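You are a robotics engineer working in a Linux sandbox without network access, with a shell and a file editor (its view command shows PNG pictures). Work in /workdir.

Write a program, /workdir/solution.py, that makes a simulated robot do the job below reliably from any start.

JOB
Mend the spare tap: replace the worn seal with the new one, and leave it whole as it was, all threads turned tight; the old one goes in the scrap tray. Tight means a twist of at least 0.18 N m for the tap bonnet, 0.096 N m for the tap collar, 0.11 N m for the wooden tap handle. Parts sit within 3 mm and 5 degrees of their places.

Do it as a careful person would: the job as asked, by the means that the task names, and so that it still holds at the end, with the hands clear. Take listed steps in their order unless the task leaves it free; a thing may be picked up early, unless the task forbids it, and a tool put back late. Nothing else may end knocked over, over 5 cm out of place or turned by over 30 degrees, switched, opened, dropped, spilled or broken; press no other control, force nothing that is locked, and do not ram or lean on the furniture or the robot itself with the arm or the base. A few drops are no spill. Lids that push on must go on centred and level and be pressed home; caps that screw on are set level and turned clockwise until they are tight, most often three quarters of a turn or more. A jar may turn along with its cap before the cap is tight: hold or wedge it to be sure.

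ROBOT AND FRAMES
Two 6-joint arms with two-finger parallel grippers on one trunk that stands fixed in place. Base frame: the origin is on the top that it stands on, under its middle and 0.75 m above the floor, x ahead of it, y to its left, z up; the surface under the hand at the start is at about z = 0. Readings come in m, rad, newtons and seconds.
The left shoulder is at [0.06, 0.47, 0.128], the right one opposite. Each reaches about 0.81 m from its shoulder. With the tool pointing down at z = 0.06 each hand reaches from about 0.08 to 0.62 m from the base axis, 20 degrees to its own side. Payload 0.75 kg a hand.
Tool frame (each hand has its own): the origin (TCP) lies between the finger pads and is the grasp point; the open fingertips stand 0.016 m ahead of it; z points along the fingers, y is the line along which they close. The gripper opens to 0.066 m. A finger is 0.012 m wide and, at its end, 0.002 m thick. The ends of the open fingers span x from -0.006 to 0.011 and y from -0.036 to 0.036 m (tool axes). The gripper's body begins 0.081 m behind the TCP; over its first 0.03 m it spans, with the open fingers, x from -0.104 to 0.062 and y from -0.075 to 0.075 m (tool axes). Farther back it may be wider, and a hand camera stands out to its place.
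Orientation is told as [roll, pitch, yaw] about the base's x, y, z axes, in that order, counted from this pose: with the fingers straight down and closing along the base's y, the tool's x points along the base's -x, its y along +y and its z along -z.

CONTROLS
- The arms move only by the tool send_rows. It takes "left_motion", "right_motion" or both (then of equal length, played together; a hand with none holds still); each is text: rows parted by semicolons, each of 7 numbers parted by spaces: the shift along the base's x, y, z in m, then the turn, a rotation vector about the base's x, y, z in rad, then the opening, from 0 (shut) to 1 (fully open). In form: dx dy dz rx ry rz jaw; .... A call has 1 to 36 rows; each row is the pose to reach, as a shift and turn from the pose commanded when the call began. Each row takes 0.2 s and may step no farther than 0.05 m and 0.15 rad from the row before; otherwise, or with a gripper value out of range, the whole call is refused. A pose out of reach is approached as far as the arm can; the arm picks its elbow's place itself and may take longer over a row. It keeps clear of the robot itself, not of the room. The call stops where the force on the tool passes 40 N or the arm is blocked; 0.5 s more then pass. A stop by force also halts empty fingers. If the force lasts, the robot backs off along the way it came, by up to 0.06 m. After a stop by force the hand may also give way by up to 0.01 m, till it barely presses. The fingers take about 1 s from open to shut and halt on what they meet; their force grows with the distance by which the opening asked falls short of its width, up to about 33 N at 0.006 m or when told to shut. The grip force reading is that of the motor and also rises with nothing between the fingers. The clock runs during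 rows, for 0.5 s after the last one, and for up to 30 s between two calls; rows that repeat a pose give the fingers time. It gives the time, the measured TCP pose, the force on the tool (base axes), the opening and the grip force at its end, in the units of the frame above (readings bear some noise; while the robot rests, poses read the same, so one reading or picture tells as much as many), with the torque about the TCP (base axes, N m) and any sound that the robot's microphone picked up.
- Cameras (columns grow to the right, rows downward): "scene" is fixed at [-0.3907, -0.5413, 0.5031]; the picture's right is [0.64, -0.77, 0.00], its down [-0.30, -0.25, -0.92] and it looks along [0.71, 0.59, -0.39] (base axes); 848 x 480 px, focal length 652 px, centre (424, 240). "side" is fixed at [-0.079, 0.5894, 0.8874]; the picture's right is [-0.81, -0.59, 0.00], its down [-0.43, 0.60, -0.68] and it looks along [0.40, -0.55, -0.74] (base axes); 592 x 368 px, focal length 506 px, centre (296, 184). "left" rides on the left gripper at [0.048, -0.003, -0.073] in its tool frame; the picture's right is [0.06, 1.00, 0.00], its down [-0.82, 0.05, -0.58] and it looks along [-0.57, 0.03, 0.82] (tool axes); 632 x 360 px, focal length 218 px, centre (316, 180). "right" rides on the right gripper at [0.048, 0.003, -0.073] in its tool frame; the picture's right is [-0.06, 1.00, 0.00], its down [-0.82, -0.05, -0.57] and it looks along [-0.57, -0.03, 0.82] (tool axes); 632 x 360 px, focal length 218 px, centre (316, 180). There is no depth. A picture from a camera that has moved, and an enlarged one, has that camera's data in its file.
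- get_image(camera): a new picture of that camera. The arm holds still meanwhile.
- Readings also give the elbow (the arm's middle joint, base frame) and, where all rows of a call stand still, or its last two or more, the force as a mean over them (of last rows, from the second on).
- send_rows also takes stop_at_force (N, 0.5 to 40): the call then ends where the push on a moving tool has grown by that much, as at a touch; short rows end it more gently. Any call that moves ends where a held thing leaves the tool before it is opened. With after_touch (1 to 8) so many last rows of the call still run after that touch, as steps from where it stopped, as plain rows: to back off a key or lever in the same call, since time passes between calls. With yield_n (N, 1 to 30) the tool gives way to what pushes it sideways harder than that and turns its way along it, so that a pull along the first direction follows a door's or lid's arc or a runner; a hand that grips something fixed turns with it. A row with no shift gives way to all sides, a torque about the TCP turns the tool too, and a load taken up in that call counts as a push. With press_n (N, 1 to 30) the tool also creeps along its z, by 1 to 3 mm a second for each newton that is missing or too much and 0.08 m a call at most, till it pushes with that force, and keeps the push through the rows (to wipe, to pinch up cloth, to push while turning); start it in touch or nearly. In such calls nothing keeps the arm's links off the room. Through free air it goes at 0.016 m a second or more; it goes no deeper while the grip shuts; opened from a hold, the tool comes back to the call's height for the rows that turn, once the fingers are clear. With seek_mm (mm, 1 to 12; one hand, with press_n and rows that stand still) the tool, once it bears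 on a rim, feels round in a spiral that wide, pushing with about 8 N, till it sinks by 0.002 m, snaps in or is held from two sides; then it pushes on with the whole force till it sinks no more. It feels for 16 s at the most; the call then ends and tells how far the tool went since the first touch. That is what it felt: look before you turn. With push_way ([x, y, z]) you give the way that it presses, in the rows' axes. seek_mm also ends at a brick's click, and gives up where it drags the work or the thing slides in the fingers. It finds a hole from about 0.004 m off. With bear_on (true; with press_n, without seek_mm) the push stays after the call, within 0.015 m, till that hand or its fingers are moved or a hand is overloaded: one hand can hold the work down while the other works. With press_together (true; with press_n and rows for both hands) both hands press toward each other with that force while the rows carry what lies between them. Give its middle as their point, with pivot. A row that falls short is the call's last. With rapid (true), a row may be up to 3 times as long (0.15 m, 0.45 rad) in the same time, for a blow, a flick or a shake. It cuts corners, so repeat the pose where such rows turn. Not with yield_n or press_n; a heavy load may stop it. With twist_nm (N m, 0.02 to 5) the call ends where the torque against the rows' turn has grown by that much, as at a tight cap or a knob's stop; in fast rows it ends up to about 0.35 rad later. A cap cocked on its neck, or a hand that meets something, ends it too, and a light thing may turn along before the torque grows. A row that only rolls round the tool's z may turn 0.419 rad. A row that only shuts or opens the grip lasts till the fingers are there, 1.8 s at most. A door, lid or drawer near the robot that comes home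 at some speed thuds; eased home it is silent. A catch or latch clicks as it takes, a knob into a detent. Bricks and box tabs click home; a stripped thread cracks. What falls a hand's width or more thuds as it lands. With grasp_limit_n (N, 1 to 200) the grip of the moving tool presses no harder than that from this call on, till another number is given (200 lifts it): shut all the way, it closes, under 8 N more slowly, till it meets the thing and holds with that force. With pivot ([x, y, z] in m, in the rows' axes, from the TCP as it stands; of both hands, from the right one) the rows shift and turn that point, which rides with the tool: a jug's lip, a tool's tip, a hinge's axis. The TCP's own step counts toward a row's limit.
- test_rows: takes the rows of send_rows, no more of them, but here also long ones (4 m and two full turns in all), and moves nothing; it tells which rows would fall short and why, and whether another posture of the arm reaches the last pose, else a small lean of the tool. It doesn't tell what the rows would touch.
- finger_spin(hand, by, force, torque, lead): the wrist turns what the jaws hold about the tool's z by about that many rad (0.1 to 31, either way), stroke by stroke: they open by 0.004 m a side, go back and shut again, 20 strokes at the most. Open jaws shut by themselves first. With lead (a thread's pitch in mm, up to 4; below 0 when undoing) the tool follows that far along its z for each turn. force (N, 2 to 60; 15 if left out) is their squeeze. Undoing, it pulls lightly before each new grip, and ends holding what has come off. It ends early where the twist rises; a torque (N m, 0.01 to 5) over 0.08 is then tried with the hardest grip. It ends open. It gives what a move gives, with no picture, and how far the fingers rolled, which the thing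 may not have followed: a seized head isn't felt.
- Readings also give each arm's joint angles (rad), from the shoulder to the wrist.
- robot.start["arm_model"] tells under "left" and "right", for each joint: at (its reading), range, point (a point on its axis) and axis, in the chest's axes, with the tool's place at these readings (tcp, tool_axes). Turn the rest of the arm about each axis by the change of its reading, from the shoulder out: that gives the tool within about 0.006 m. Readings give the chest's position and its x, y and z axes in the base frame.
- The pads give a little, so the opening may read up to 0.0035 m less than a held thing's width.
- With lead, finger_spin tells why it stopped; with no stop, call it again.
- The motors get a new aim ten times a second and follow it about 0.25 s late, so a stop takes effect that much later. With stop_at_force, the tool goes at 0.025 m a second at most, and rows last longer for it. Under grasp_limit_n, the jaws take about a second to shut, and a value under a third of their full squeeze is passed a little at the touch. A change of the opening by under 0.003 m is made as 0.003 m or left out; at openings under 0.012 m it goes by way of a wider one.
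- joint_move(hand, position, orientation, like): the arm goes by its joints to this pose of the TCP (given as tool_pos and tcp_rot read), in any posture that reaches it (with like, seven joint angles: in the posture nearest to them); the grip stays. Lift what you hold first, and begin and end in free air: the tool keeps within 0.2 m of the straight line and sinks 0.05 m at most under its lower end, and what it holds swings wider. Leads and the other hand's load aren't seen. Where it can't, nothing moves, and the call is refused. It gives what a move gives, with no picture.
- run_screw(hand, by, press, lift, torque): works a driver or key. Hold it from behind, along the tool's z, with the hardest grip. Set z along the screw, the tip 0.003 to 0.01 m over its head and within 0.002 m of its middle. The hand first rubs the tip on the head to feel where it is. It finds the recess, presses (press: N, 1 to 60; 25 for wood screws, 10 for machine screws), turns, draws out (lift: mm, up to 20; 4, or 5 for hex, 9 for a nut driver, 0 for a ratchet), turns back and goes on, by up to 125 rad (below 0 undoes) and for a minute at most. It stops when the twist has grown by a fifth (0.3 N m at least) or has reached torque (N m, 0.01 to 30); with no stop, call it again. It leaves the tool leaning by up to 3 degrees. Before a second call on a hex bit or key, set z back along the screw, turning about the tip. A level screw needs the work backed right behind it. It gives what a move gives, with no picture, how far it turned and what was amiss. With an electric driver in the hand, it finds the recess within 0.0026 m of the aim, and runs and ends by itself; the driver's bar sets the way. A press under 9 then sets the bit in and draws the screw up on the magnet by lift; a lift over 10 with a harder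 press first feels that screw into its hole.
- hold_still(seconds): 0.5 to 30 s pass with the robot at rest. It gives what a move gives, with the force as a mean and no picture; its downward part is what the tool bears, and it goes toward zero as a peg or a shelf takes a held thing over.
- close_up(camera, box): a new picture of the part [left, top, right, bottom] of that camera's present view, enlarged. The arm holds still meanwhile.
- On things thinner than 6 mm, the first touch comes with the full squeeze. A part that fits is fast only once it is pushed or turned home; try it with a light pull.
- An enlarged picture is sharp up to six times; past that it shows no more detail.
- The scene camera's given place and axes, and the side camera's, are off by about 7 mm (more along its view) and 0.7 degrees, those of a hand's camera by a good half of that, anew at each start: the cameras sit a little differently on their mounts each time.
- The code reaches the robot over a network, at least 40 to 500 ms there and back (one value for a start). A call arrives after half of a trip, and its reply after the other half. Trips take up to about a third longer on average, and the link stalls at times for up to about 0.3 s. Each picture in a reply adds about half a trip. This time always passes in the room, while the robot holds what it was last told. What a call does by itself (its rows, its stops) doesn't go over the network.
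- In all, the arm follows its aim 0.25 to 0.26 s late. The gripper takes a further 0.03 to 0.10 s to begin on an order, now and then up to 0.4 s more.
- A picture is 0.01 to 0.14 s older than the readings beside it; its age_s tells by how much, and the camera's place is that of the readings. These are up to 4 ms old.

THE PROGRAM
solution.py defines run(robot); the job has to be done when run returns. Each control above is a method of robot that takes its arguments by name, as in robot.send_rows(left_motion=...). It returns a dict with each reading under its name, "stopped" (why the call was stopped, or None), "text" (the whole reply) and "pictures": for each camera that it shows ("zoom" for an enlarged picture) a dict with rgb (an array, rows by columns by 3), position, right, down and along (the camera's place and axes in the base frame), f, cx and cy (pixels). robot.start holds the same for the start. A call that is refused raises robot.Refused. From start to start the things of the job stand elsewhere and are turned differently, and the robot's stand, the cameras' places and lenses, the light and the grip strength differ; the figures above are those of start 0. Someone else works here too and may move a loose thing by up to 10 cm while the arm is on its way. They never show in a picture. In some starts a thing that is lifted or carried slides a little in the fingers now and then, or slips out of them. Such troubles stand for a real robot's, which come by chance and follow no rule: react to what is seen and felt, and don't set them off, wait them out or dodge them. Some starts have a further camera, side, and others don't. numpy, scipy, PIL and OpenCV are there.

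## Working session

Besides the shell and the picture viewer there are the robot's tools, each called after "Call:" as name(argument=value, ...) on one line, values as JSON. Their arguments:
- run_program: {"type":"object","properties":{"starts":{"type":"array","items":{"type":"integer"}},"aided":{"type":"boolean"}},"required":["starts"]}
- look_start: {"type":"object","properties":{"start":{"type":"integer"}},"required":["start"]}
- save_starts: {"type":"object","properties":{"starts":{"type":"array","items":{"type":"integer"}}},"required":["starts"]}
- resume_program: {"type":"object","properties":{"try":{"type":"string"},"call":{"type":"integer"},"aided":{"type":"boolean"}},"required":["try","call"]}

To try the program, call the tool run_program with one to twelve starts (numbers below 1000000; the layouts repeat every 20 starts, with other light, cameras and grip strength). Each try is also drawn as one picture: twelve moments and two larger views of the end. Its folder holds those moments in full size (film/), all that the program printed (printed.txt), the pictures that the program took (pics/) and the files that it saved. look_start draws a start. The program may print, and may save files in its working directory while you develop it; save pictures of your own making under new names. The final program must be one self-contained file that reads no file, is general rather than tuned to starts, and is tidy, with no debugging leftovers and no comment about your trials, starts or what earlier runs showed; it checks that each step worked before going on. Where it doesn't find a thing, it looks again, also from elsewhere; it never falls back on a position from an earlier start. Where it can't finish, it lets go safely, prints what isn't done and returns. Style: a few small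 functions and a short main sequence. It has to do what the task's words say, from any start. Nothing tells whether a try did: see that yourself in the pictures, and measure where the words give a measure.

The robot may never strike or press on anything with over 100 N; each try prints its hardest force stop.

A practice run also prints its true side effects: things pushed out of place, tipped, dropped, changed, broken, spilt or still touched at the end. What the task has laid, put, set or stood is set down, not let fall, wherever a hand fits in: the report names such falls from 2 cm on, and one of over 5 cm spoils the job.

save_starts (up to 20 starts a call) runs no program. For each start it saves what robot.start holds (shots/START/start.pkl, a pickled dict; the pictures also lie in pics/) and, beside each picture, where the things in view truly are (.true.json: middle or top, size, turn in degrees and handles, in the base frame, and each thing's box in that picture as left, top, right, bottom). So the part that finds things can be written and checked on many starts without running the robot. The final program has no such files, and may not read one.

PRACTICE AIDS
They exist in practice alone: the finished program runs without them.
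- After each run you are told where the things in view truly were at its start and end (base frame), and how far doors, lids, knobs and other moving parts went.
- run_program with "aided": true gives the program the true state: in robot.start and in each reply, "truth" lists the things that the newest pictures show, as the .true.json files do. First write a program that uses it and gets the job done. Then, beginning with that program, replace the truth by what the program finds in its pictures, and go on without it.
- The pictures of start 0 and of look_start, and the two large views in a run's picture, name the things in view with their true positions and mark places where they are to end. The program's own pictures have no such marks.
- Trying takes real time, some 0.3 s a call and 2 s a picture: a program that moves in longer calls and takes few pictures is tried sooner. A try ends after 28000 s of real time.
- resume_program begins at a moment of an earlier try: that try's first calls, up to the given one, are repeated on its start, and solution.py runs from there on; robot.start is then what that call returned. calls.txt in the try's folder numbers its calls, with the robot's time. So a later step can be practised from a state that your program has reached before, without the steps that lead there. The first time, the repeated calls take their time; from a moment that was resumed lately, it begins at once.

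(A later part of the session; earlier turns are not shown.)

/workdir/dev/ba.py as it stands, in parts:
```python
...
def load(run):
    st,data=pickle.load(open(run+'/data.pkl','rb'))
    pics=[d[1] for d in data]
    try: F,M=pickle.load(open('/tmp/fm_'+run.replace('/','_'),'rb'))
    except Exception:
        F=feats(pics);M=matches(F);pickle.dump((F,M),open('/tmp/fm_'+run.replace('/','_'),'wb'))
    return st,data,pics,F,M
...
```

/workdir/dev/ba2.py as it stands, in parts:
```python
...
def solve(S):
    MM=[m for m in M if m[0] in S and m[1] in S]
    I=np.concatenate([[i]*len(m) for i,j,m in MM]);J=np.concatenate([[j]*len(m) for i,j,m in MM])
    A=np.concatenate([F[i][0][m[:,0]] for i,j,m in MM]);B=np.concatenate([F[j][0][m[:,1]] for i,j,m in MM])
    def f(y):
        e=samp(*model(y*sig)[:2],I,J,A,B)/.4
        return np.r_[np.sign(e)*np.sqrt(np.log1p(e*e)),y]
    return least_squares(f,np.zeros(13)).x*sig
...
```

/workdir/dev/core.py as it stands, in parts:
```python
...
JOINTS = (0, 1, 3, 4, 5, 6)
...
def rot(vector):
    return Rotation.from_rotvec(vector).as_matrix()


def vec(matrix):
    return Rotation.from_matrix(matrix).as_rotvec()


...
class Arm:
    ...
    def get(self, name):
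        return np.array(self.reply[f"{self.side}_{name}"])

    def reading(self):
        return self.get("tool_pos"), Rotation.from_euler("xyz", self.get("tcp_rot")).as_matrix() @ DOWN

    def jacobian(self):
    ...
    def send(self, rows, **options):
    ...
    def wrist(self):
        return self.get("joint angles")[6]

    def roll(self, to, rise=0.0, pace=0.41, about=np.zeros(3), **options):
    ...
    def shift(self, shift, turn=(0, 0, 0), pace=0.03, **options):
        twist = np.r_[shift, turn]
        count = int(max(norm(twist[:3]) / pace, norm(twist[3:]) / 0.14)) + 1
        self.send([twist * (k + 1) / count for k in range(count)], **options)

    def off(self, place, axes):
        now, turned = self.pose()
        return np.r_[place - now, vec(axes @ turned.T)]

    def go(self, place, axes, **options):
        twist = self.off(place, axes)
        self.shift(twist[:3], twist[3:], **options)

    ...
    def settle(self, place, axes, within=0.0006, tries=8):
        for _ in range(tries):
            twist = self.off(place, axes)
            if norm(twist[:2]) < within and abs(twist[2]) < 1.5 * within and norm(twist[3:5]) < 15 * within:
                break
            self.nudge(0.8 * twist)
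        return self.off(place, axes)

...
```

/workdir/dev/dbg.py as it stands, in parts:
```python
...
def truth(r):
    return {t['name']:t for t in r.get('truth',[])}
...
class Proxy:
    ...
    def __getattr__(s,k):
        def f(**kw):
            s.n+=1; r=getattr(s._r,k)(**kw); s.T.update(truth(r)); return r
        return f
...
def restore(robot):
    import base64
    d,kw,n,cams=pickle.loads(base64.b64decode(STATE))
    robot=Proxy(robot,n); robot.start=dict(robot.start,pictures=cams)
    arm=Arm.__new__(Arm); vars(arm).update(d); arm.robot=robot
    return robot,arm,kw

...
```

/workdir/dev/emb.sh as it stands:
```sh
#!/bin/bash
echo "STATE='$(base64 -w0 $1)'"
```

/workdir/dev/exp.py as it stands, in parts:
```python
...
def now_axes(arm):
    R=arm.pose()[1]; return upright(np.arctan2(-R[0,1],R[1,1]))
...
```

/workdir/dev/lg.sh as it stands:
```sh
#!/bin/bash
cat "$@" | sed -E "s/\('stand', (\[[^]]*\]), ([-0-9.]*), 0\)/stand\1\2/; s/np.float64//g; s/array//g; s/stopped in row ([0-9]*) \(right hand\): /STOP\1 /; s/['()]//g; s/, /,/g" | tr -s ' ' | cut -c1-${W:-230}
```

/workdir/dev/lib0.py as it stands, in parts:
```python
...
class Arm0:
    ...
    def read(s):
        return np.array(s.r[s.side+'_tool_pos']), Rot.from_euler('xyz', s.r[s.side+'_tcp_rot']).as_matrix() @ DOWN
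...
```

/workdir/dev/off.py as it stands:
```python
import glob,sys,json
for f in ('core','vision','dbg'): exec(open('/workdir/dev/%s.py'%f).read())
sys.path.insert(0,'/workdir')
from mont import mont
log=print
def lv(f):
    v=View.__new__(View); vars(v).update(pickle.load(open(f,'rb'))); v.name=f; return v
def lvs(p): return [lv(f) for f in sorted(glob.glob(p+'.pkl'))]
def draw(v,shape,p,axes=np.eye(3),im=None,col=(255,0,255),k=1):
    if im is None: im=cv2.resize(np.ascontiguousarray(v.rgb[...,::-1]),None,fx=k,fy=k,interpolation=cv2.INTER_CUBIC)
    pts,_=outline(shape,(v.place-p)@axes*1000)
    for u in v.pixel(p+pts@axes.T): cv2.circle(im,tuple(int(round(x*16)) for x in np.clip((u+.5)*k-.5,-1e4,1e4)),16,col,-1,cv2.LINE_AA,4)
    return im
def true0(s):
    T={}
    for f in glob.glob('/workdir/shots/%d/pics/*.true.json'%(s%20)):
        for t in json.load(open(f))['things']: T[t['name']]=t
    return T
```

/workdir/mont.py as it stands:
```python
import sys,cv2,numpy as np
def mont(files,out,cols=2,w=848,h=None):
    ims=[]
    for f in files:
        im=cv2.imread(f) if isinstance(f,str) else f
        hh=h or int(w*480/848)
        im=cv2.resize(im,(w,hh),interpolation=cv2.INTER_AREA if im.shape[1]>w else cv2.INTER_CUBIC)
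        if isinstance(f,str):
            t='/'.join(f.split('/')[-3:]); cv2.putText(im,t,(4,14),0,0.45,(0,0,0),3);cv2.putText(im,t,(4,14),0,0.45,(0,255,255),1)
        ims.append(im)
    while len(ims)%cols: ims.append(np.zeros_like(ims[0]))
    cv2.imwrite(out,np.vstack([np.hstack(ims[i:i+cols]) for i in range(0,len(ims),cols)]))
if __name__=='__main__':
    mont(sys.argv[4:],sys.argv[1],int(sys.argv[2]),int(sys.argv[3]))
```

Call:
resume_program(try="009_start0", call=163, aided=true)

```text
start 0: the program ran to its end; ended at 332 s after 132 calls; force stops 0; side effects: none; picture: runs/012_start0/film.png
truly, at the start (base frame, m): spare tap stand middle [0.217, -0.089, 0.076], turned -87.0 degrees; new seal middle [0.195, -0.315, 0.027], turned -108.0 degrees; tap bonnet middle [0.217, -0.089, 0.117], turned -87.0 degrees; tap collar middle [0.217, -0.089, 0.14], turned -87.0 degrees; wooden tap handle middle [0.217, -0.089, 0.193], turned -87.0 degrees; tap scrap top [0.232, 0.118, 0.004], turned -73.0 degrees; spare tap leaflet middle [0.49, -0.146, 0.133], turned -100.0 degrees; seal board middle [0.195, -0.315, 0.017], turned -108.0 degrees
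truly, at the end (base frame, m): spare tap stand middle [0.208, -0.097, 0.076], turned -80.0 degrees; new seal middle [0.195, -0.315, 0.027], turned -108.0 degrees; friction washer middle [0.208, -0.097, 0.121], turned 8.0 degrees; tap bonnet middle [0.298, -0.452, 0.011], turned -80.0 degrees; wooden tap handle middle [0.381, -0.522, 0.047], turned -42.0 degrees; worn seal middle [0.208, -0.097, 0.115], turned -21.0 degrees; tap scrap top [0.232, 0.118, 0.004], turned -73.0 degrees; scrap tray middle [0.232, 0.118, 0.013], turned -73.0 degrees; seal board middle [0.195, -0.315, 0.017], turned -108.0 degrees; spare tap leaflet middle [0.524, -0.139, 0.133], turned -93.0 degrees
```

```bash
cd /workdir; d=$(ls -d runs/* | tail -1); echo $d; dev/lg.sh $d/log.txt; tail -3 $d/calls.txt | cut -c1-200; python3 mont.py /tmp/m.jpg 3 600 $(ls $d/v*.jpg | tail -12)
```

```text
runs/012_start0
ok 0.001
ok 0.0015
ok 0.0019
0.0021 row 1 steps farther than a row can; nothing moved
0.0026 row 1 steps farther than a row can; nothing moved
far t 203.1 p [214.2 -88.2 192.2] tilt [0.7 1. ] gap 0.0479 gf 0.0 F [-1.2 -0.8 0.3] T [-0.09 0.05 0.04] q6 0.073 
 q [215.1 -85.9 126.1] s 0.58 tool [-1.1 0.9 66.1] stand [217,-89,76] -87.0 0 bonnet [217,-89,117] -87.0 0
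near t 212.2 p [215.3 -86.2 119.8] tilt [-0. -0.3] gap 0.0448 gf 0.1 F [0.7 0. 1.4] T [-0.05 0. 0. ] q6 0.068 
 q [214.9 -86.1 126. ] s 0.62 tool [-0. 0.9 -6.3] stand [217,-89,76] -87.0 0 bonnet [217,-89,117] -87.0 0
back t 214.9 p [213.2 -89.1 114.5] tilt [-0.4 -1.9] gap 0.0448 gf 0.1 F [-1.5 -4.1 -0.2] T [ 0.09 -0.05 0.02] q6 2.496 
 q [215.3 -87.6 125.7] s 0.55 tool [ 0.4 2.3 -11.1] stand [217,-89,76] -87.0 0 bonnet [217,-89,117] -87.0 0
grip t 218.4 p [216. -90.4 120.1] tilt [-0. -0.] gap 0.0331 gf 33.4 F [ 2.4 6.4 -0.6] T [-0.17 0.04 0. ] q6 2.48 
 q [215.6 -87.3 125.9] s 0.57 tool [ 2.7 0.5 -5.7] stand [217,-89,76] -87.0 0 bonnet [217,-89,117] -87.0 0
break t 219.3 p [216. -90.4 120.2] tilt [0. 0.1] gap 0.0331 gf 33.1 F [2.6 5.5 0.6] T [-0.17 -0.04 -0.11] q6 2.464 
break t 220.1 p [216.1 -90.4 120.2] tilt [-0.1 0.1] gap 0.0331 gf 32.4 F [1.5 5.7 0. ] T [-0.15 -0.08 -0.1 ] q6 2.429 
break t 220.8 p [216.2 -90.4 120.2] tilt [0. 0.2] gap 0.0331 gf 32.6 F [2.5 8. 0.6] T [-0.17 0.18 -0.1 ] q6 2.405 
break t 221.6 p [216.3 -90.3 120.2] tilt [-0. 0.2] gap 0.0331 gf 33.0 F [2.9 7.8 1. ] T [-0.12 0.22 -0.08] q6 2.37 
break t 222.3 p [216.4 -90.3 120.2] tilt [-0. 0.2] gap 0.0331 gf 33.0 F [3.1 7.1 0. ] T [-0.09 0.17 -0.09] q6 2.349 
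break t 223.1 p [216.5 -90.3 120.2] tilt [0. 0.2] gap 0.0331 gf 32.9 F [ 2.4 7.2 -0.3] T [-0.07 0.23 -0.12] q6 2.318 
break t 223.8 p [216.4 -90.4 120.1] tilt [0. 0.3] gap 0.0331 gf 32.2 F [ 2.1 6.4 -3.7] T [ 0. 0.1 -0.09] q6 2.279 
break t 224.6 p [216.4 -90.4 120.1] tilt [-0.1 0.2] gap 0.0331 gf 32.8 F [ 2.6 6.3 -5.4] T [ 0.13 0.01 -0.07] q6 2.253 
turn t 227.8 p [207.9 -92.2 121.6] tilt [-0.5 -1. ] gap 0.0331 gf 32.8 F [-3. -2.5 2.5] T [-0.27 0.03 -0.07] q6 -2.492 
 q [211. -91.2 127. ] s 0.54 tool [ 2.3 0.8 -5.2] stand [213,-92,76] -84.0 0 bonnet [213,-92,118] -160.0 0
back t 232.1 p [213.2 -90.6 122.1] tilt [-0.3 0. ] gap 0.0441 gf 0.2 F [0.9 0.7 0.1] T [ 0.05 -0.01 -0.02] q6 2.48 
 q [212.3 -90.9 127. ] s 0.60 tool [-0. -1.3 -4.7] stand [213,-92,76] -84.0 0 bonnet [213,-92,118] -160.0 0
grip t 235.5 p [212.4 -93.9 122.5] tilt [ 0. -0.] gap 0.0331 gf 33.3 F [2.4 5.7 0. ] T [-0.2 0.28 0.01] q6 2.482 
 q [212.1 -90.7 127.2] s 0.59 tool [ 2.8 0.5 -4.5] stand [213,-92,76] -84.0 0 bonnet [213,-92,118] -160.0 0
turn t 238.9 p [205.5 -95.1 124. ] tilt [-0.8 -0.8] gap 0.0331 gf 33.0 F [-2.6 -2.2 1.4] T [-0.12 -0.07 -0.06] q6 -2.489 
 q [208.1 -94. 128.2] s 0.55 tool [ 2.2 0.5 -3.8] stand [210,-95,76] -82.0 0 bonnet [210,-95,119] 126.0 0
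back t 243.3 p [209.8 -94.6 124.5] tilt [-0.1 -0.2] gap 0.0441 gf 0.0 F [ 1.1 -0.1 -1.5] T [ 0.02 -0.01 0.01] q6 2.499 
 q [209.4 -93.7 128.1] s 0.60 tool [ 0.7 -0.3 -3.8] stand [210,-95,76] -82.0 0 bonnet [210,-95,119] 126.0 0
grip t 246.7 p [209.4 -96.7 123.1] tilt [0.2 0.1] gap 0.0331 gf 33.2 F [1.7 4.7 0. ] T [-0.12 0.19 0. ] q6 2.498 
 q [209.6 -93.8 127.9] s 0.58 tool [ 2.5 0.7 -4.7] stand [210,-95,76] -82.0 0 bonnet [210,-95,119] 126.0 0
turn t 250.2 p [203.3 -97.6 124.6] tilt [ 0.1 -0.2] gap 0.0331 gf 32.6 F [-0.9 -1.4 2.4] T [-0.15 0.16 -0.08] q6 -2.482 
 q [206.2 -96.1 129.1] s 0.57 tool [ 2.6 0.6 -4.7] stand [208,-97,76] -80.0 0 bonnet [208,-97,120] 52.0 0
pull t 252.1 p [203.3 -97.6 124.6] tilt [ 0.1 -0.2] gap 0.0331 gf 32.9 F [-0.2 0.9 0.4] T [-0.03 0.03 -0.02] q6 -2.487 STOP5 the force on the tool changed by as much as was asked; the commanded pose now lies on the rows line,as fa
 q [206.2 -96.2 129. ] s 0.59 tool [ 2.5 0.6 -4.6] stand [208,-97,76] -80.0 0 bonnet [208,-97,120] 52.0 0
back t 256.5 p [202.5 -99.5 121.3] tilt [ 0.9 -0.4] gap 0.0441 gf 0.0 F [-0.1 -1.9 -2.2] T [ 0.09 0. -0.04] q6 2.508 
 q [207.2 -96. 129.2] s 0.54 tool [ 1.4 5.3 -7.9] stand [208,-97,76] -80.0 0 bonnet [208,-97,120] 52.0 0
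grip t 259.1 p [207.1 -97.5 124.3] tilt [-0.4 -0. ] gap 0.0331 gf 33.0 F [-2.5 -4.4 -0.3] T [ 0.14 -0.06 -0.03] q6 2.477 
 q [207.2 -96.1 129.1] s 0.55 tool [ 1. 0.6 -4.8] stand [208,-97,76] -80.0 0 bonnet [208,-97,120] 50.0 0
turn t 262.5 p [204.9 -96.2 125.4] tilt [-0.8 -0.7] gap 0.0331 gf 32.5 F [-1.5 -1.2 4.4] T [ 0. -0.02 -0.04] q6 -2.484 
 q [206.3 -95.7 130.3] s 0.55 tool [ 0.7 0.4 -4.6] stand [208,-97,76] -80.0 0 bonnet [208,-97,121] -26.0 0
pull t 264.3 p [204.7 -96.8 127.4] tilt [-0.9 -0.9] gap 0.0331 gf 32.7 F [-0.2 -0.7 -2.9] T [ 0.11 -0.01 -0.04] q6 -2.491 
 q [206.3 -97. 132. ] s 0.56 tool [ 0.6 0.8 -4.6] stand [208,-97,76] -80.0 0 bonnet [208,-97,123] -26.0 0
back t 268.7 p [207. -96.4 128.5] tilt [-0.8 -0.7] gap 0.0441 gf 0.0 F [-0.7 -0.2 -1.4] T [ 0.08 0. -0.02] q6 2.485 
 q [207.1 -96.4 130.6] s 0.62 tool [-0.1 -0. -1.9] stand [208,-97,76] -80.0 0 bonnet [208,-98,121] -26.0 0
grip t 272.2 p [207.8 -98.5 125.2] tilt [-0. -0.1] gap 0.0327 gf 33.2 F [1.7 4.1 1.5] T [-0.1 0.03 -0.02] q6 2.482 
 q [207.3 -95.6 130.3] s 0.64 tool [ 2.5 0.5 -5.1] stand [208,-97,76] -80.0 0 bonnet [208,-97,121] -25.0 0
turn t 275.6 p [205.5 -96.7 126.5] tilt [0.1 0.2] gap 0.0315 gf 33.3 F [ 3.4 7.9 -0.7] T [ 0. -0.03 -0.02] q6 -2.487 
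 q [204.8 -97.9 130.2] s 0.50 tool [-1.6 0.4 -3.6] stand [208,-97,76] -80.0 0 bonnet [208,-98,123] -112.0 3
pull t 277.5 p [204.6 -98.1 128.1] tilt [ 0.1 -0.2] gap 0.0315 gf 33.2 F [ 2.9 8.7 -7.2] T [ 0.05 -0.01 0.04] q6 -2.492 
 q [205.7 -98.2 133.1] s 0.57 tool [ 0.1 0.5 -4.7] stand [208,-97,76] -80.0 0 bonnet [208,-99,124] -110.0 2
back t 281.9 p [ 203.2 -100.2 133.1] tilt [ 0.1 -0.2] gap 0.0437 gf 0.2 F [ 2. 2.7 -0.7] T [-0.08 0. 0.01] q6 2.491 
 q [207.2 -96.4 129.8] s 0.62 tool [2.2 4.7 3.4] stand [208,-97,76] -80.0 0 bonnet [208,-97,121] 165.0 0
grip t 287.5 p [207.3 -99. 123.9] tilt [ 0. -0.2] gap 0.0331 gf 32.7 F [-0.5 -1.9 2.3] T [0.16 0.09 0.02] q6 2.48 
 q [207.1 -96.2 130.2] s 0.64 tool [ 2.4 0.5 -6.2] stand [208,-97,76] -80.0 0 bonnet [208,-97,121] 164.0 0
turn t 290.9 p [203.6 -97.4 123.9] tilt [ 0. -0.4] gap 0.0331 gf 32.8 F [-0.5 0.2 7.6] T [-0.02 -0.02 0.01] q6 -2.487 
 q [206.3 -96.1 130.4] s 0.58 tool [ 2.6 0.6 -6.4] stand [208,-97,76] -80.0 0 bonnet [208,-97,121] 90.0 0
pull t 292.8 p [203. -98.8 125.7] tilt [-0.3 -1. ] gap 0.0331 gf 32.6 F [-1. -1.6 -2.2] T [ 0.07 -0.06 -0.03] q6 -2.491 
 q [205.8 -97.3 132.9] s 0.57 tool [ 2.5 0.5 -6.7] stand [208,-97,76] -80.0 0 bonnet [208,-99,123] 90.0 1
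back t 297.1 p [203.8 -99.4 126.8] tilt [-0.1 -1.1] gap 0.0441 gf 0.1 F [ 0.2 1. -0.6] T [ 0.01 -0.02 0.02] q6 2.487 
 q [207.6 -96.3 130. ] s 0.62 tool [ 1.1 4.4 -3.2] stand [208,-97,76] -80.0 0 bonnet [209,-97,121] -155.0 0
grip t 303.0 p [207.7 -98.9 124. ] tilt [-0.2 -0.1] gap 0.0331 gf 32.5 F [-0.4 -1.8 0. ] T [0.03 0.03 0. ] q6 2.471 
 q [207.3 -96.1 130.4] s 0.66 tool [ 2.7 0.4 -6.4] stand [208,-97,76] -80.0 0 bonnet [208,-97,122] -155.0 0
turn t 306.4 p [203.5 -96.2 127.4] tilt [-0.1 -0.1] gap 0.0331 gf 33.2 F [-1.5 -0.2 0.1] T [ 0.04 -0.06 -0.01] q6 -2.477 
 q [206.8 -94.9 134.6] s 0.52 tool [ 2.7 0.5 -6.6] stand [208,-97,76] -80.0 0 bonnet [208,-96,125] 129.0 2
pull t 308.2 p [203.2 -97.7 130.6] tilt [-0.3 -0.6] gap 0.0331 gf 33.6 F [-1. 0.6 -2.9] T [ 0.12 0. -0.01] q6 -2.482 
 q [205.8 -96.7 136.8] s 0.56 tool [ 1.9 0.5 -6. ] stand [208,-97,76] -80.0 0 bonnet [208,-97,128] 130.0 2
 truth off [stand[0.208,-0.097,0.076]-80.0,new seal,[0.195,-0.315,0.027],-108.0,0,bonnet,[0.208,-0.097,0.128],130.0,2,handle,[0.381,-0.522,0.047],-42.0,0,worn seal,[0.208,-0.097,0.115],-21.0,0]
up t 311.1 p [204.6 -97. 178.2] tilt [-0.3 -0.6] gap 0.0331 gf 33.4 F [ 0.1 -0.1 -2.6] T [ 0.08 -0.02 0.01] q6 -2.485 
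 truth up [stand[0.208,-0.097,0.076]-80.0,new seal,[0.195,-0.315,0.027],-108.0,0,washer,[0.208,-0.097,0.121],8.0,0,bonnet,[0.209,-0.097,0.176],130.0,2,handle,[0.381,-0.522,0.047],-42.0,0,worn seal,[0.208,-0.097,0.115],-21.0,0]
CHECKPOINT bonnetoff call 276
placed t 322.6 p [ 301.2 -450.3 14.7] tilt [ 0.3 -0. ] gap 0.0331 gf 33.1 F [ 0.4 -0.2 2.8] T [0.09 0.03 0.03] q6 0.058 STOP11 the force on the tool changed by as much as was asked; the commanded pose now lies on the rows line,as 
open t 324.4 p [ 301.5 -451.3 15.1] tilt [ 0.4 -0.3] gap 0.0547 gf 0.0 F [ 0.2 -0.6 0.3] T [ 0. -0.02 0.04] q6 0.058 
 truth parked [stand[0.208,-0.097,0.076]-80.0,new seal,[0.195,-0.315,0.027],-108.0,0,bonnet,[0.298,-0.452,0.011],-80.0,0,handle,[0.381,-0.522,0.047],-42.0,0]
 truth washer [stand[0.208,-0.097,0.076]-80.0,new seal,[0.195,-0.315,0.027],-108.0,0,washer,[0.208,-0.097,0.121],8.0,0,bonnet,[0.298,-0.452,0.011],-80.0,0,handle,[0.381,-0.522,0.047],-42.0,0,worn seal,[0.208,-0.097,0.115],-21.0,0]
 truth washer [stand[0.208,-0.097,0.076]-80.0,new seal,[0.195,-0.315,0.027],-108.0,0,washer,[0.208,-0.097,0.121],8.0,0,bonnet,[0.298,-0.452,0.011],-80.0,0,handle,[0.381,-0.522,0.047],-42.0,0,worn seal,[0.208,-0.097,0.115],-21.0,0]
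CHECKPOINT washer call 295
291 330.7 s close_up
292 331.7 s send_rows
293 331.8 s close_up
```

View /tmp/m.jpg

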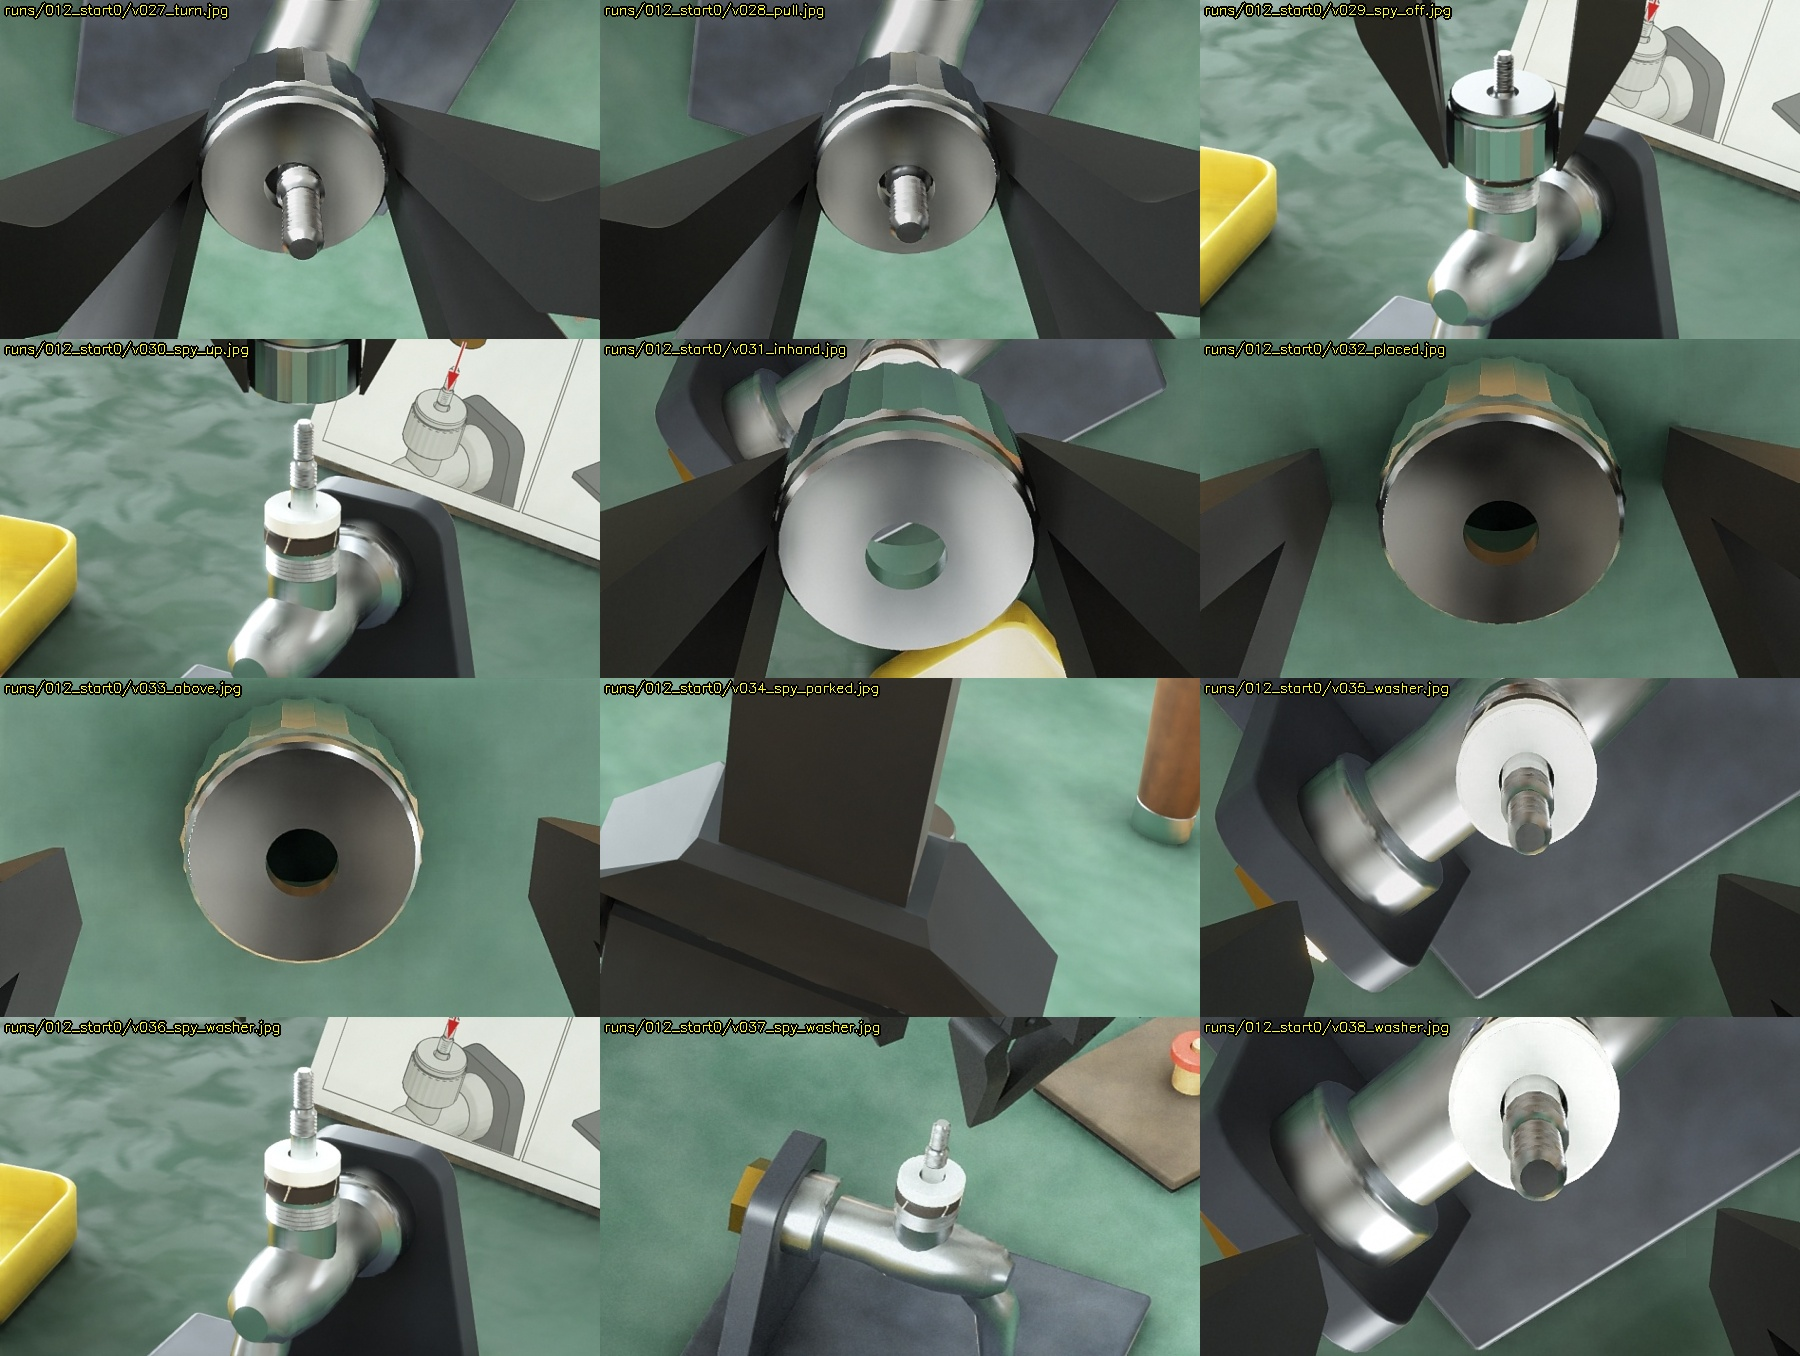

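```bash
cd /workdir
python3 - <<'E'
s=open('dev/dbg.py').read()
s=s.replace("s.n+=1; r=getattr(s._r,k)(**kw); s.T.update(truth(r)); return r","r=getattr(s._r,k)(**kw); s.n+=1; s.T.update(truth(r))\n            with open('calls.pkl','ab') as f: pickle.dump((s.n,k,kw,{a:b for a,b in r.items() if a!='pictures'}),f)\n            return r")
open('dev/dbg.py','w').write(s)
s=open('dev/off.py').read()
s+='''
def calls(d):
    out=[]
    with open(d+'/calls.pkl','rb') as f:
        while True:
            try: out.append(pickle.load(f))
            except EOFError: return out
'''
open('dev/off.py','w').write(s)
import pickle
d=list(pickle.load(open('runs/012_start0/cp_washer.pkl','rb')));d[2]=293;pickle.dump(tuple(d),open('runs/012_start0/cp_washer.pkl','wb'))
E
cat dev/core.py dev/vision.py dev/dbg.py dev/exp.py > solution.py; dev/emb.sh runs/012_start0/cp_washer.pkl >> solution.py; cat >> solution.py <<'E'
def run(robot):
    robot,arm,kw=restore(robot);p,tap=kw['p'],kw['tap']
    R=now_axes(arm);rng=np.random.default_rng(0)
    arm.go(p+[0,0,.06],R)
    x=np.zeros(6)
    for k in range(90):
        y=np.clip(x+rng.normal(size=6)*[.003,.003,.003,.012,.012,.02]*(.4 if k%3 else 1.3),-np.array([.015,.015,.015,.06,.06,.1]),[.015,.015,.015,.06,.06,.1])
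        arm.send([y-x]*(1 if k%2 else 4));x=y
    for k in range(3):
        for to in (2.5,-2.5):
            arm.roll(to);arm.settle(p+[0,0,.06],now_axes(arm))
    arm.roll(0)
    arm.shift([0,0,.02],pace=.002,stop_at_force=1)
    arm.shift([0,0,-.02],pace=.002,stop_at_force=2)
    for k in range(10):
        arm.send([rng.normal(size=6)*[.003,.003,.003,.012,.012,.02]*.5]*4)
E
```

```text
(no output)
```

Call:
resume_program(try="012_start0", call=293, aided=true)

```text
start 0: the program ran to its end; ended at 487 s after 142 calls; force stops 0; side effects: none; picture: runs/013_start0/film.png
truly, at the start (base frame, m): spare tap stand middle [0.217, -0.089, 0.076], turned -87.0 degrees; new seal middle [0.195, -0.315, 0.027], turned -108.0 degrees; tap bonnet middle [0.217, -0.089, 0.117], turned -87.0 degrees; tap collar middle [0.217, -0.089, 0.14], turned -87.0 degrees; wooden tap handle middle [0.217, -0.089, 0.193], turned -87.0 degrees; tap scrap top [0.232, 0.118, 0.004], turned -73.0 degrees; spare tap leaflet middle [0.49, -0.146, 0.133], turned -100.0 degrees; seal board middle [0.195, -0.315, 0.017], turned -108.0 degrees
truly, at the end (base frame, m): spare tap stand middle [0.208, -0.097, 0.076], turned -80.0 degrees; new seal middle [0.195, -0.315, 0.027], turned -108.0 degrees; friction washer middle [0.209, -0.097, 0.121], turned 56.0 degrees; tap bonnet middle [0.298, -0.452, 0.011], turned 140.0 degrees; wooden tap handle middle [0.381, -0.522, 0.047], turned -42.0 degrees; worn seal middle [0.208, -0.097, 0.115], turned 55.0 degrees; tap scrap top [0.232, 0.118, 0.004], turned -73.0 degrees; scrap tray middle [0.232, 0.118, 0.013], turned -73.0 degrees; seal board middle [0.195, -0.315, 0.017], turned -108.0 degrees; spare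 tap leaflet middle [0.524, -0.139, 0.133], turned -93.0 degrees
```

```bash
cd /workdir; cat > /tmp/a.py <<'E'
exec(open('/workdir/dev/off.py').read())
C=calls('runs/013_start0')
d=pickle.load(open('runs/012_start0/cp_washer.pkl','rb'))[0]
arm=Arm.__new__(Arm);vars(arm).update(d)
cp,cR=arm.reading()
S=[];T=[];N=[]
for n,k,kw,r in C:
    rows=[np.array(x.split(),float) for x in kw['right_motion'].split(';')]
    cp=cp+rows[-1][:3];cR=rot(rows[-1][3:6])@cR
    arm.reply=r;p,R=arm.reading();J=arm.jacobian()
    s=np.linalg.solve(J,np.r_[cp-p,vec(cR@R.T)]);t=J.T@np.r_[arm.get('force'),arm.get('torque')]
    S.append(s);T.append(t);N.append(len(rows))
    if len(S)>90 or len(S)<12: print(n,len(rows),'q6 %.2f'%arm.wrist(),(s*1000).round(1),t.round(2),r['stopped'] or '')
S,T,N=np.array(S),np.array(T),np.array(N)
for sel in (N[1:91]==1,N[1:91]==4):
  for j in range(6):
    s,t=S[1:91][sel,j],T[1:91][sel,j];a=np.polyfit(s,t,1);print(j,'kp %.1f'%-a[0],'zero %.1f'%(-a[1]/a[0]*1000),'res %.3f Nm = %.1f mrad'%((t-np.polyval(a,s)).std(),(t-np.polyval(a,s)).std()/-a[0]*1000),'range',(np.percentile(s,[0,10,90,100])*1000).round(1))
print(C[10][3]['text'])
E
python3 /tmp/a.py
```

```text
294 2 q6 0.05 [  0.2 -17.6 -25.8  -2.7  18.4   2.2] [0.12 0.6  0.78 0.1  0.19 0.04] 
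295 4 q6 0.04 [  2.2 -21.3 -19.5  -7.5  14.1   3.9] [ 0.28  0.63  0.36  0.16 -0.15  0.03] 
296 1 q6 0.04 [  2.  -11.8 -22.   -5.3  17.3   3.1] [ 0.38  0.57  0.99  0.21  0.33 -0.03] 
297 4 q6 0.04 [  8.9 -14.6 -12.4  -7.9  13.   12.7] [ 0.25  0.2  -0.32  0.11 -0.29 -0.02] 
298 1 q6 0.04 [  6.3 -16.1  -9.1  -5.    4.2   6. ] [ 0.2   0.22  0.01  0.11 -0.04  0.01] 
299 4 q6 0.04 [  5.  -11.2 -12.9  -8.4  13.3   4.9] [ 0.   -0.07 -0.57  0.01 -0.33 -0.01] 
300 1 q6 0.04 [  6.3 -14.9  -7.4  -6.4   9.5   3.4] [-0.11 -0.12 -0.85 -0.04 -0.51  0.  ] 
301 4 q6 0.02 [  2.2 -26.2  -7.7  -1.3  10.6  -0.8] [ 0.13  0.48 -1.01  0.08 -0.95  0.04] 
302 1 q6 -0.00 [ -3.7 -18.5 -19.6   5.2  18.7  -5. ] [ 0.13  0.44  0.08 -0.01 -0.14  0.03] 
303 4 q6 -0.02 [  1.5  -7.4 -22.3   0.1  16.    3.5] [-0.5   0.34  1.06 -0.24  0.54 -0.01] 
304 1 q6 0.02 [  4.8 -18.5 -11.9  -4.   13.2   6.7] [ 0.09 -0.35 -1.58  0.06 -0.94 -0.  ] 
384 1 q6 0.04 [  2.3  -2.5 -14.9  -5.3   4.6   8.9] [ 0.12  0.38  1.37  0.11  0.91 -0.02] 
385 6 q6 2.49 [ -1.2 -16.5   5.2   7.1 -11.4  11. ] [ 0.16  0.17  0.67  0.04  0.39 -0.02] 
386 2 q6 2.51 [ -1.4 -38.4  11.4  10.3 -11.7  -2.4] [-0.13 -0.26 -1.56 -0.09 -0.99 -0.01] 
387 1 q6 2.50 [ -2.2 -40.5  18.1  14.1 -14.6  -6.7] [ 0.28  0.34 -1.2   0.08 -1.18 -0.01] 
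388 1 q6 2.48 [ -2.3 -34.1   8.6  11.9  -9.6   1. ] [ 0.18  0.2  -1.26  0.06 -0.99 -0.01] 
389 1 q6 2.49 [ -1.  -23.7   0.8   7.9 -11.    1.6] [ 0.36  0.65  0.82  0.18  0.18 -0.02] 
390 1 q6 2.49 [  0.4 -19.   -1.2   7.3 -15.2   2.6] [-0.04  0.55  1.23  0.    0.61 -0.01] 
391 1 q6 2.49 [  0.5 -15.8   0.5   6.6 -17.9   2.8] [ 0.01  0.42  1.44  0.02  0.82 -0.04] 
392 1 q6 2.49 [  0.7 -12.2   4.    6.2 -14.1   3.5] [-0.26 -0.59 -0.11 -0.09  0.31 -0.02] 
393 1 q6 2.49 [ 0.4 -8.9  5.7  6.6 -8.6  3.5] [ 0.02 -0.29 -0.28  0.08 -0.04 -0.01] 
394 13 q6 -2.50 [  3.2 -17.4   2.9  -2.4 -12.8   3.5] [-0.18  0.05  0.27 -0.12  0.11 -0.03] 
395 1 q6 -2.50 [  3.6 -17.8  -4.1  -2.9  -9.5   6. ] [ 0.45  0.74  1.47  0.2   0.64 -0.01] 
396 1 q6 -2.50 [  4.8 -18.1   1.2  -5.4 -16.7  10.1] [-0.38  0.63  1.42 -0.22  0.68  0.01] 
397 1 q6 -2.50 [  5.  -18.9   9.1  -7.1 -15.7   5.4] [-0.29 -0.33 -0.59 -0.13 -0.16 -0.  ] 
398 13 q6 2.50 [ -3.6 -15.1  -2.8  10.8  -9.    3.5] [ 0.32 -0.28  0.5   0.07  0.6   0.  ] 
399 1 q6 2.50 [ -5.2 -20.7   2.   10.7 -16.   -5.4] [-0.21  0.23  0.09 -0.15  0.03  0.01] 
400 1 q6 2.49 [ -2.3 -26.1   5.8   7.2 -16.9   0.6] [ 0.13  0.06 -0.07 -0.01 -0.   -0.  ] 
401 1 q6 2.49 [ -0.2 -31.    9.9  10.4 -12.1   4. ] [-0.08 -0.04 -0.98 -0.01 -0.66  0.01] 
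402 1 q6 2.49 [  1.4 -35.7  10.2  10.5  -7.3   7. ] [ 0.08  0.01 -1.41 -0.06 -1.13 -0.01] 
403 1 q6 2.49 [  3.5 -36.    9.8   8.3  -8.   10.6] [ 0.28  0.19 -1.18  0.1  -1.06 -0.02] 
404 1 q6 2.51 [ -0.1 -36.    8.4   9.3  -7.2  -0.6] [-0.33 -0.19 -1.29 -0.14 -0.94 -0.01] 
405 1 q6 2.50 [ -3.3 -36.6   4.8  11.   -9.4  -0.9] [-0.04  0.58 -0.43 -0.01 -0.71  0.03] 
406 1 q6 2.49 [ -3.9 -36.4   3.7  11.3 -14.9  -0.7] [ 0.25  0.25 -0.4   0.07 -0.41 -0.  ] 
407 13 q6 -2.49 [  4.3 -32.9   8.7  -3.1 -17.2   1.1] [-0.15  0.38 -0.16 -0.1  -0.24 -0.  ] 
408 1 q6 -2.50 [  3.5 -25.8  16.2  -5.  -19.8   5.4] [-0.23 -0.01 -0.36 -0.12 -0.21 -0.02] 
409 1 q6 -2.49 [  3.6 -22.9  16.4  -4.9 -17.9   5.4] [-0.1  -0.04 -0.28 -0.04 -0.24 -0.02] 
410 1 q6 -2.49 [  3.5 -20.6  17.8  -3.3 -18.4   1. ] [ 0.47 -0.52 -0.54  0.26 -0.12 -0.01] 
411 1 q6 -2.50 [  3.  -18.3   8.8  -2.4 -11.    5.2] [-0.44 -0.29 -0.08 -0.24  0.06 -0.01] 
412 1 q6 -2.50 [  3.4 -15.5  -2.6  -2.2 -10.9   8.5] [0.36 0.75 1.47 0.14 0.63 0.01] 
413 1 q6 -2.49 [  3.5 -14.4  -4.7  -5.6 -13.9   7.8] [ 0.51  0.28  1.09  0.2   0.68 -0.02] 
414 1 q6 -2.49 [  2.9 -14.3  -1.4  -6.6 -18.    7. ] [ 0.05  0.63  1.66  0.09  0.95 -0.02] 
415 13 q6 2.50 [  1.1 -24.7   6.1   7.7 -10.3   3.5] [-0.24 -0.2  -0.22 -0.07 -0.09  0.01] 
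416 1 q6 2.50 [  2.6 -29.2   0.4   9.    2.5   0.8] [-0.09  0.01 -1.61 -0.14 -1.29 -0.02] 
417 1 q6 2.50 [  0.4 -32.4 -10.3   9.1  -0.2  -3.4] [ 0.08  0.72  0.12 -0.01 -0.37  0.02] 
418 1 q6 2.50 [ -0.9 -36.7   0.6   8.8 -16.1  -3.1] [0.25 0.58 0.63 0.06 0.08 0.  ] 
419 1 q6 2.50 [ -2.4 -35.1  10.5   9.3 -14.3  -4.1] [-0.06 -0.11 -1.4  -0.08 -0.94 -0.01] 
420 1 q6 2.50 [ -4.1 -33.3  12.2  10.6 -16.6  -5.6] [-0.23  0.27 -0.21 -0.13 -0.32  0.  ] 
421 1 q6 2.50 [ -4.6 -27.9  10.9  11.  -12.9  -5.9] [-0.28 -0.05 -1.17 -0.13 -0.76  0.01] 
422 13 q6 -2.50 [  2.9 -30.   11.   -3.7 -17.1  -0.9] [-0.43 -0.38 -0.97 -0.24 -0.51  0.  ] 
423 7 q6 -0.01 [  4.2 -12.2 -13.6  -1.6  11.8  11.1] [ 0.09  0.22  0.04  0.05 -0.08 -0.01] 
424 11 q6 -0.01 [  4.2 -13.9 -77.3  -1.6  75.1   7.9] [-0.14 -0.17  0.   -0.08  0.12  0.02] stopped in row 3 (right hand): the force on the tool changed by as much as was asked; the commanded pose now lies on the row's line, as far along as the tool got
425 11 q6 -0.01 [  4.  -11.6 -17.1  -1.7  16.6   8.8] [-0.21 -0.11  0.15 -0.09  0.08  0.  ] stopped in row 3 (right hand): the force on the tool changed by as much as was asked; the commanded pose now lies on the row's line, as far along as the tool got
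426 4 q6 0.00 [  2.7 -10.2 -25.2   0.3  23.5   6.7] [ 0.3   0.49  0.39  0.12 -0.09 -0.03] 
427 4 q6 0.01 [  0.5  -9.6 -28.    1.   22.9   7.8] [-0.25  0.79  1.14 -0.14  0.35  0.04] 
428 4 q6 0.03 [  0.7  -7.  -24.7  -0.5  24.2   4. ] [-0.11  0.18 -0.35 -0.1  -0.28 -0.01] 
429 4 q6 0.02 [ -1.3  -4.6 -23.7  -0.4  23.1  -4.1] [0.28 0.4  0.61 0.16 0.27 0.01] 
430 4 q6 0.01 [  2.3  -5.5 -24.   -1.4  17.9   4.6] [0.25 0.59 1.42 0.08 0.68 0.03] 
431 4 q6 0.00 [  3.7  -3.7 -23.   -3.9  18.    2.2] [0.26 0.6  1.53 0.19 0.78 0.03] 
432 4 q6 0.01 [  0.6  -5.2 -23.6   2.8  19.8   7.5] [ 0.33 -0.01  1.16  0.14  0.82  0.  ] 
433 4 q6 0.01 [  4.6  -2.7 -25.7  -3.8  22.    7.3] [-0.19 -0.05  0.74 -0.04  0.59  0.03] 
434 4 q6 0.03 [  3.6  -4.5 -23.2  -2.2  19.5   1.8] [0.18 0.36 1.25 0.11 0.67 0.  ] 
435 4 q6 0.03 [  3.5  -2.5 -23.2  -3.4  20.    0. ] [-0.12  0.14  0.95 -0.    0.61 -0.04] 
0 kp 9.9 zero 4.9 res 0.238 Nm = 24.0 mrad range [-3.7 -0.   8.2 10.4]
1 kp 2.7 zero 59.4 res 0.451 Nm = 170.0 mrad range [-29.6 -23.    1.5   8.7]
2 kp 97.9 zero -15.6 res 0.585 Nm = 6.0 mrad range [-36.  -27.4  -6.    0. ]
3 kp 7.9 zero -0.2 res 0.104 Nm = 13.2 mrad range [-10.4  -6.6   0.6   5.2]
4 kp -41.5 zero 13.2 res 0.554 Nm = -13.3 mrad range [ 4.2  6.9 21.3 25.5]
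5 kp 1.1 zero 5.7 res 0.020 Nm = 17.8 mrad range [-5.  -0.8 10.3 13.5]
0 kp -19.1 zero 2.2 res 0.221 Nm = -11.6 mrad range [-1.3  0.7  7.1  8.9]
1 kp -12.0 zero -28.2 res 0.405 Nm = -33.7 mrad range [-26.2 -23.4   1.7   3. ]
2 kp 138.7 zero -15.4 res 0.511 Nm = 3.7 mrad range [-28.5 -26.8  -5.7  -3.2]
3 kp 11.0 zero -0.6 res 0.114 Nm = 10.4 mrad range [-8.4 -5.8  0.2  1.6]
4 kp -55.5 zero 14.3 res 0.632 Nm = -11.4 mrad range [ 5.2  7.5 19.4 21.7]
5 kp 0.5 zero 3.4 res 0.023 Nm = 42.7 mrad range [-4.6 -0.7  9.3 12.7]
clock: 342.3
left_tool_pos: [0.282, 0.4983, 0.3331]
left_tcp_rot: [-0.002, -0.006, 0.0]
left_force: [-0.3, 0.1, -0.2]
left_torque: [0.01, -0.01, 0.0]
left_finger_gap: 0.0661
left_grasp_force: 0.0
left_joint angles: [-0.129, -0.387, 0.0, 1.602, 0.002, 1.923, -0.127]
left_elbow: [0.0019, 0.4629, 0.4281]
right_tool_pos: [0.2166, -0.0784, 0.199]
right_tcp_rot: [-0.049, -0.039, 1.201]
right_force: [1.7, 4.8, 1.9]
right_torque: [-0.06, 0.09, 0.0]
right_finger_gap: 0.0475
right_grasp_force: 0.0
right_joint angles: [1.215, 0.188, 0.0, 1.428, -0.051, 1.491, 0.017]
right_elbow: [0.1, -0.363, 0.4121]
right joints allow a turn about the tool's z of: [2.967, -2.967]
chest position: [0.0001, -0.0002, 0.128]
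chest axes: [[1.0, 0.0, 0.0], [0.0, 1.0, 0.0], [0.0, 0.0, 1.0]]
```

```bash
cd /workdir; cat > /tmp/a.py <<'E'
exec(open('/workdir/dev/off.py').read())
C=calls('runs/013_start0')
d=pickle.load(open('runs/012_start0/cp_washer.pkl','rb'))[0]
arm=Arm.__new__(Arm);vars(arm).update(d)
cp,cR=arm.reading()
cR=rot(np.cross(cR[:,2],arm.aim))@cR
S=[];Q=[];N=[];F=[]
for n,k,kw,r in C:
    rows=[np.array(x.split(),float) for x in kw['right_motion'].split(';')]
    cp=cp+rows[-1][:3];cR=rot(rows[-1][3:6])@cR
    arm.reply=r;p,R=arm.reading();J=arm.jacobian()
    s=np.linalg.solve(J,np.r_[cp-p,vec(cR@R.T)])
    S.append(s);Q.append(arm.get('joint angles')[list(JOINTS)]);N.append(len(rows));F.append(np.r_[arm.get('force'),arm.get('torque')])
S,Q,N,F=map(np.array,(S,Q,N,F));S*=1000;Q*=1000
im=np.full((6*230,1700,3),255,np.uint8)
for j in range(6):
    c=Q[:,j]+S[:,j]-np.median(S[:90,j]);m=np.median(c[:90]);sc=2.2 if j<5 else 1
    for a,col in((c,(255,0,0)),(Q[:,j],(0,0,255))):
        cv2.polylines(im,[np.int32(np.c_[np.arange(130)*13,j*230+115-np.clip((a[:130]-m)*sc,-115,115)])],False,col,1,cv2.LINE_AA)
    cv2.line(im,(0,j*230),(1700,j*230),(0,0,0))
cv2.imwrite('/tmp/m.png',im)
A=np.c_[S[1:91],np.ones(90)]
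for k in range(6):
    w=np.linalg.lstsq(A,F[1:91,k],rcond=None)[0];print(k,w.round(3),'sd',F[1:91,k].std().round(2),'res',(F[1:91,k]-A@w).std().round(2))
print(np.c_[S[88:130].round(0),Q[88:130,5].round(0)].astype(int))
E
python3 /tmp/a.py
```

```text
0 [ 0.058 -0.039  0.162  0.011  0.133 -0.018  0.161] sd 1.32 res 0.65
1 [ 0.081 -0.11   0.417 -0.014  0.341 -0.01   0.353] sd 3.23 res 1.06
2 [ 0.022  0.065  0.293 -0.03   0.187 -0.024  2.386] sd 1.55 res 0.79
3 [-0.003 -0.002 -0.007 -0.004  0.004  0.    -0.076] sd 0.08 res 0.06
4 [ 0.005  0.002  0.004 -0.007 -0.001 -0.003  0.054] sd 0.05 res 0.03
5 [-0.     0.    -0.     0.    -0.     0.001  0.002] sd 0.02 res 0.02
[[   -2    -6   -14     5     3    -3    58]
 [    1    -6   -12     1    -1    -2    42]
 [    2   -10    -4    -4    -9     8    45]
 [    2   -11    -2    -1    -2    15  2494]
 [    2   -33     4     2    -3     1  2508]
 [    2   -36    11     6    -6    -3  2501]
 [    2   -29     2     4    -1     5  2485]
 [    3   -19    -6     0    -2     6  2491]
 [    4   -14    -8    -1    -6     7  2492]
 [    4   -11    -6    -1    -9     7  2492]
 [    5    -7    -3    -2    -5     8  2492]
 [    4    -4    -1    -1     0     8  2494]
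 [    1   -11    -6     2    -1     1 -2496]
 [    1   -11   -13     2     3     4 -2499]
 [    3   -11    -8    -1    -4     8 -2501]
 [    3   -12     0    -2    -3     3 -2496]
 [    0   -10   -10     3     0     7  2499]
 [   -1   -16    -5     3    -7    -1  2501]
 [    2   -21    -1    -1    -8     5  2491]
 [    4   -26     3     2    -3     8  2491]
 [    5   -31     3     2     2    11  2491]
 [    7   -31     3     0     1    15  2491]
 [    4   -31     2     1     2     3  2506]
 [    1   -32    -2     3     0     3  2498]
 [    0   -31    -3     3    -6     3  2494]
 [    2   -26    -1     2    -5    -1 -2492]
 [    1   -19     7     0    -7     3 -2496]
 [    1   -16     7     0    -6     3 -2492]
 [    1   -14     8     1    -6    -1 -2489]
 [    1   -12    -1     2     1     3 -2496]
 [    1    -9   -12     2     1     6 -2496]
 [    1    -8   -14    -1    -2     5 -2492]
 [    1    -8   -11    -2    -6     5 -2492]
 [    5   -20    -1     0    -1     8  2496]
 [    6   -24    -6     1    12     5  2501]
 [    4   -27   -17     1     9     1  2503]
 [    3   -32    -6     1    -7     1  2501]
 [    1   -30     4     1    -5     0  2501]
 [    0   -28     5     3    -8    -2  2501]
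 [   -1   -23     4     3    -4    -2  2501]
 [    1   -23     2     1    -5    -3 -2498]
 [    3   -20    -4     1    -1    10   -10]]
```

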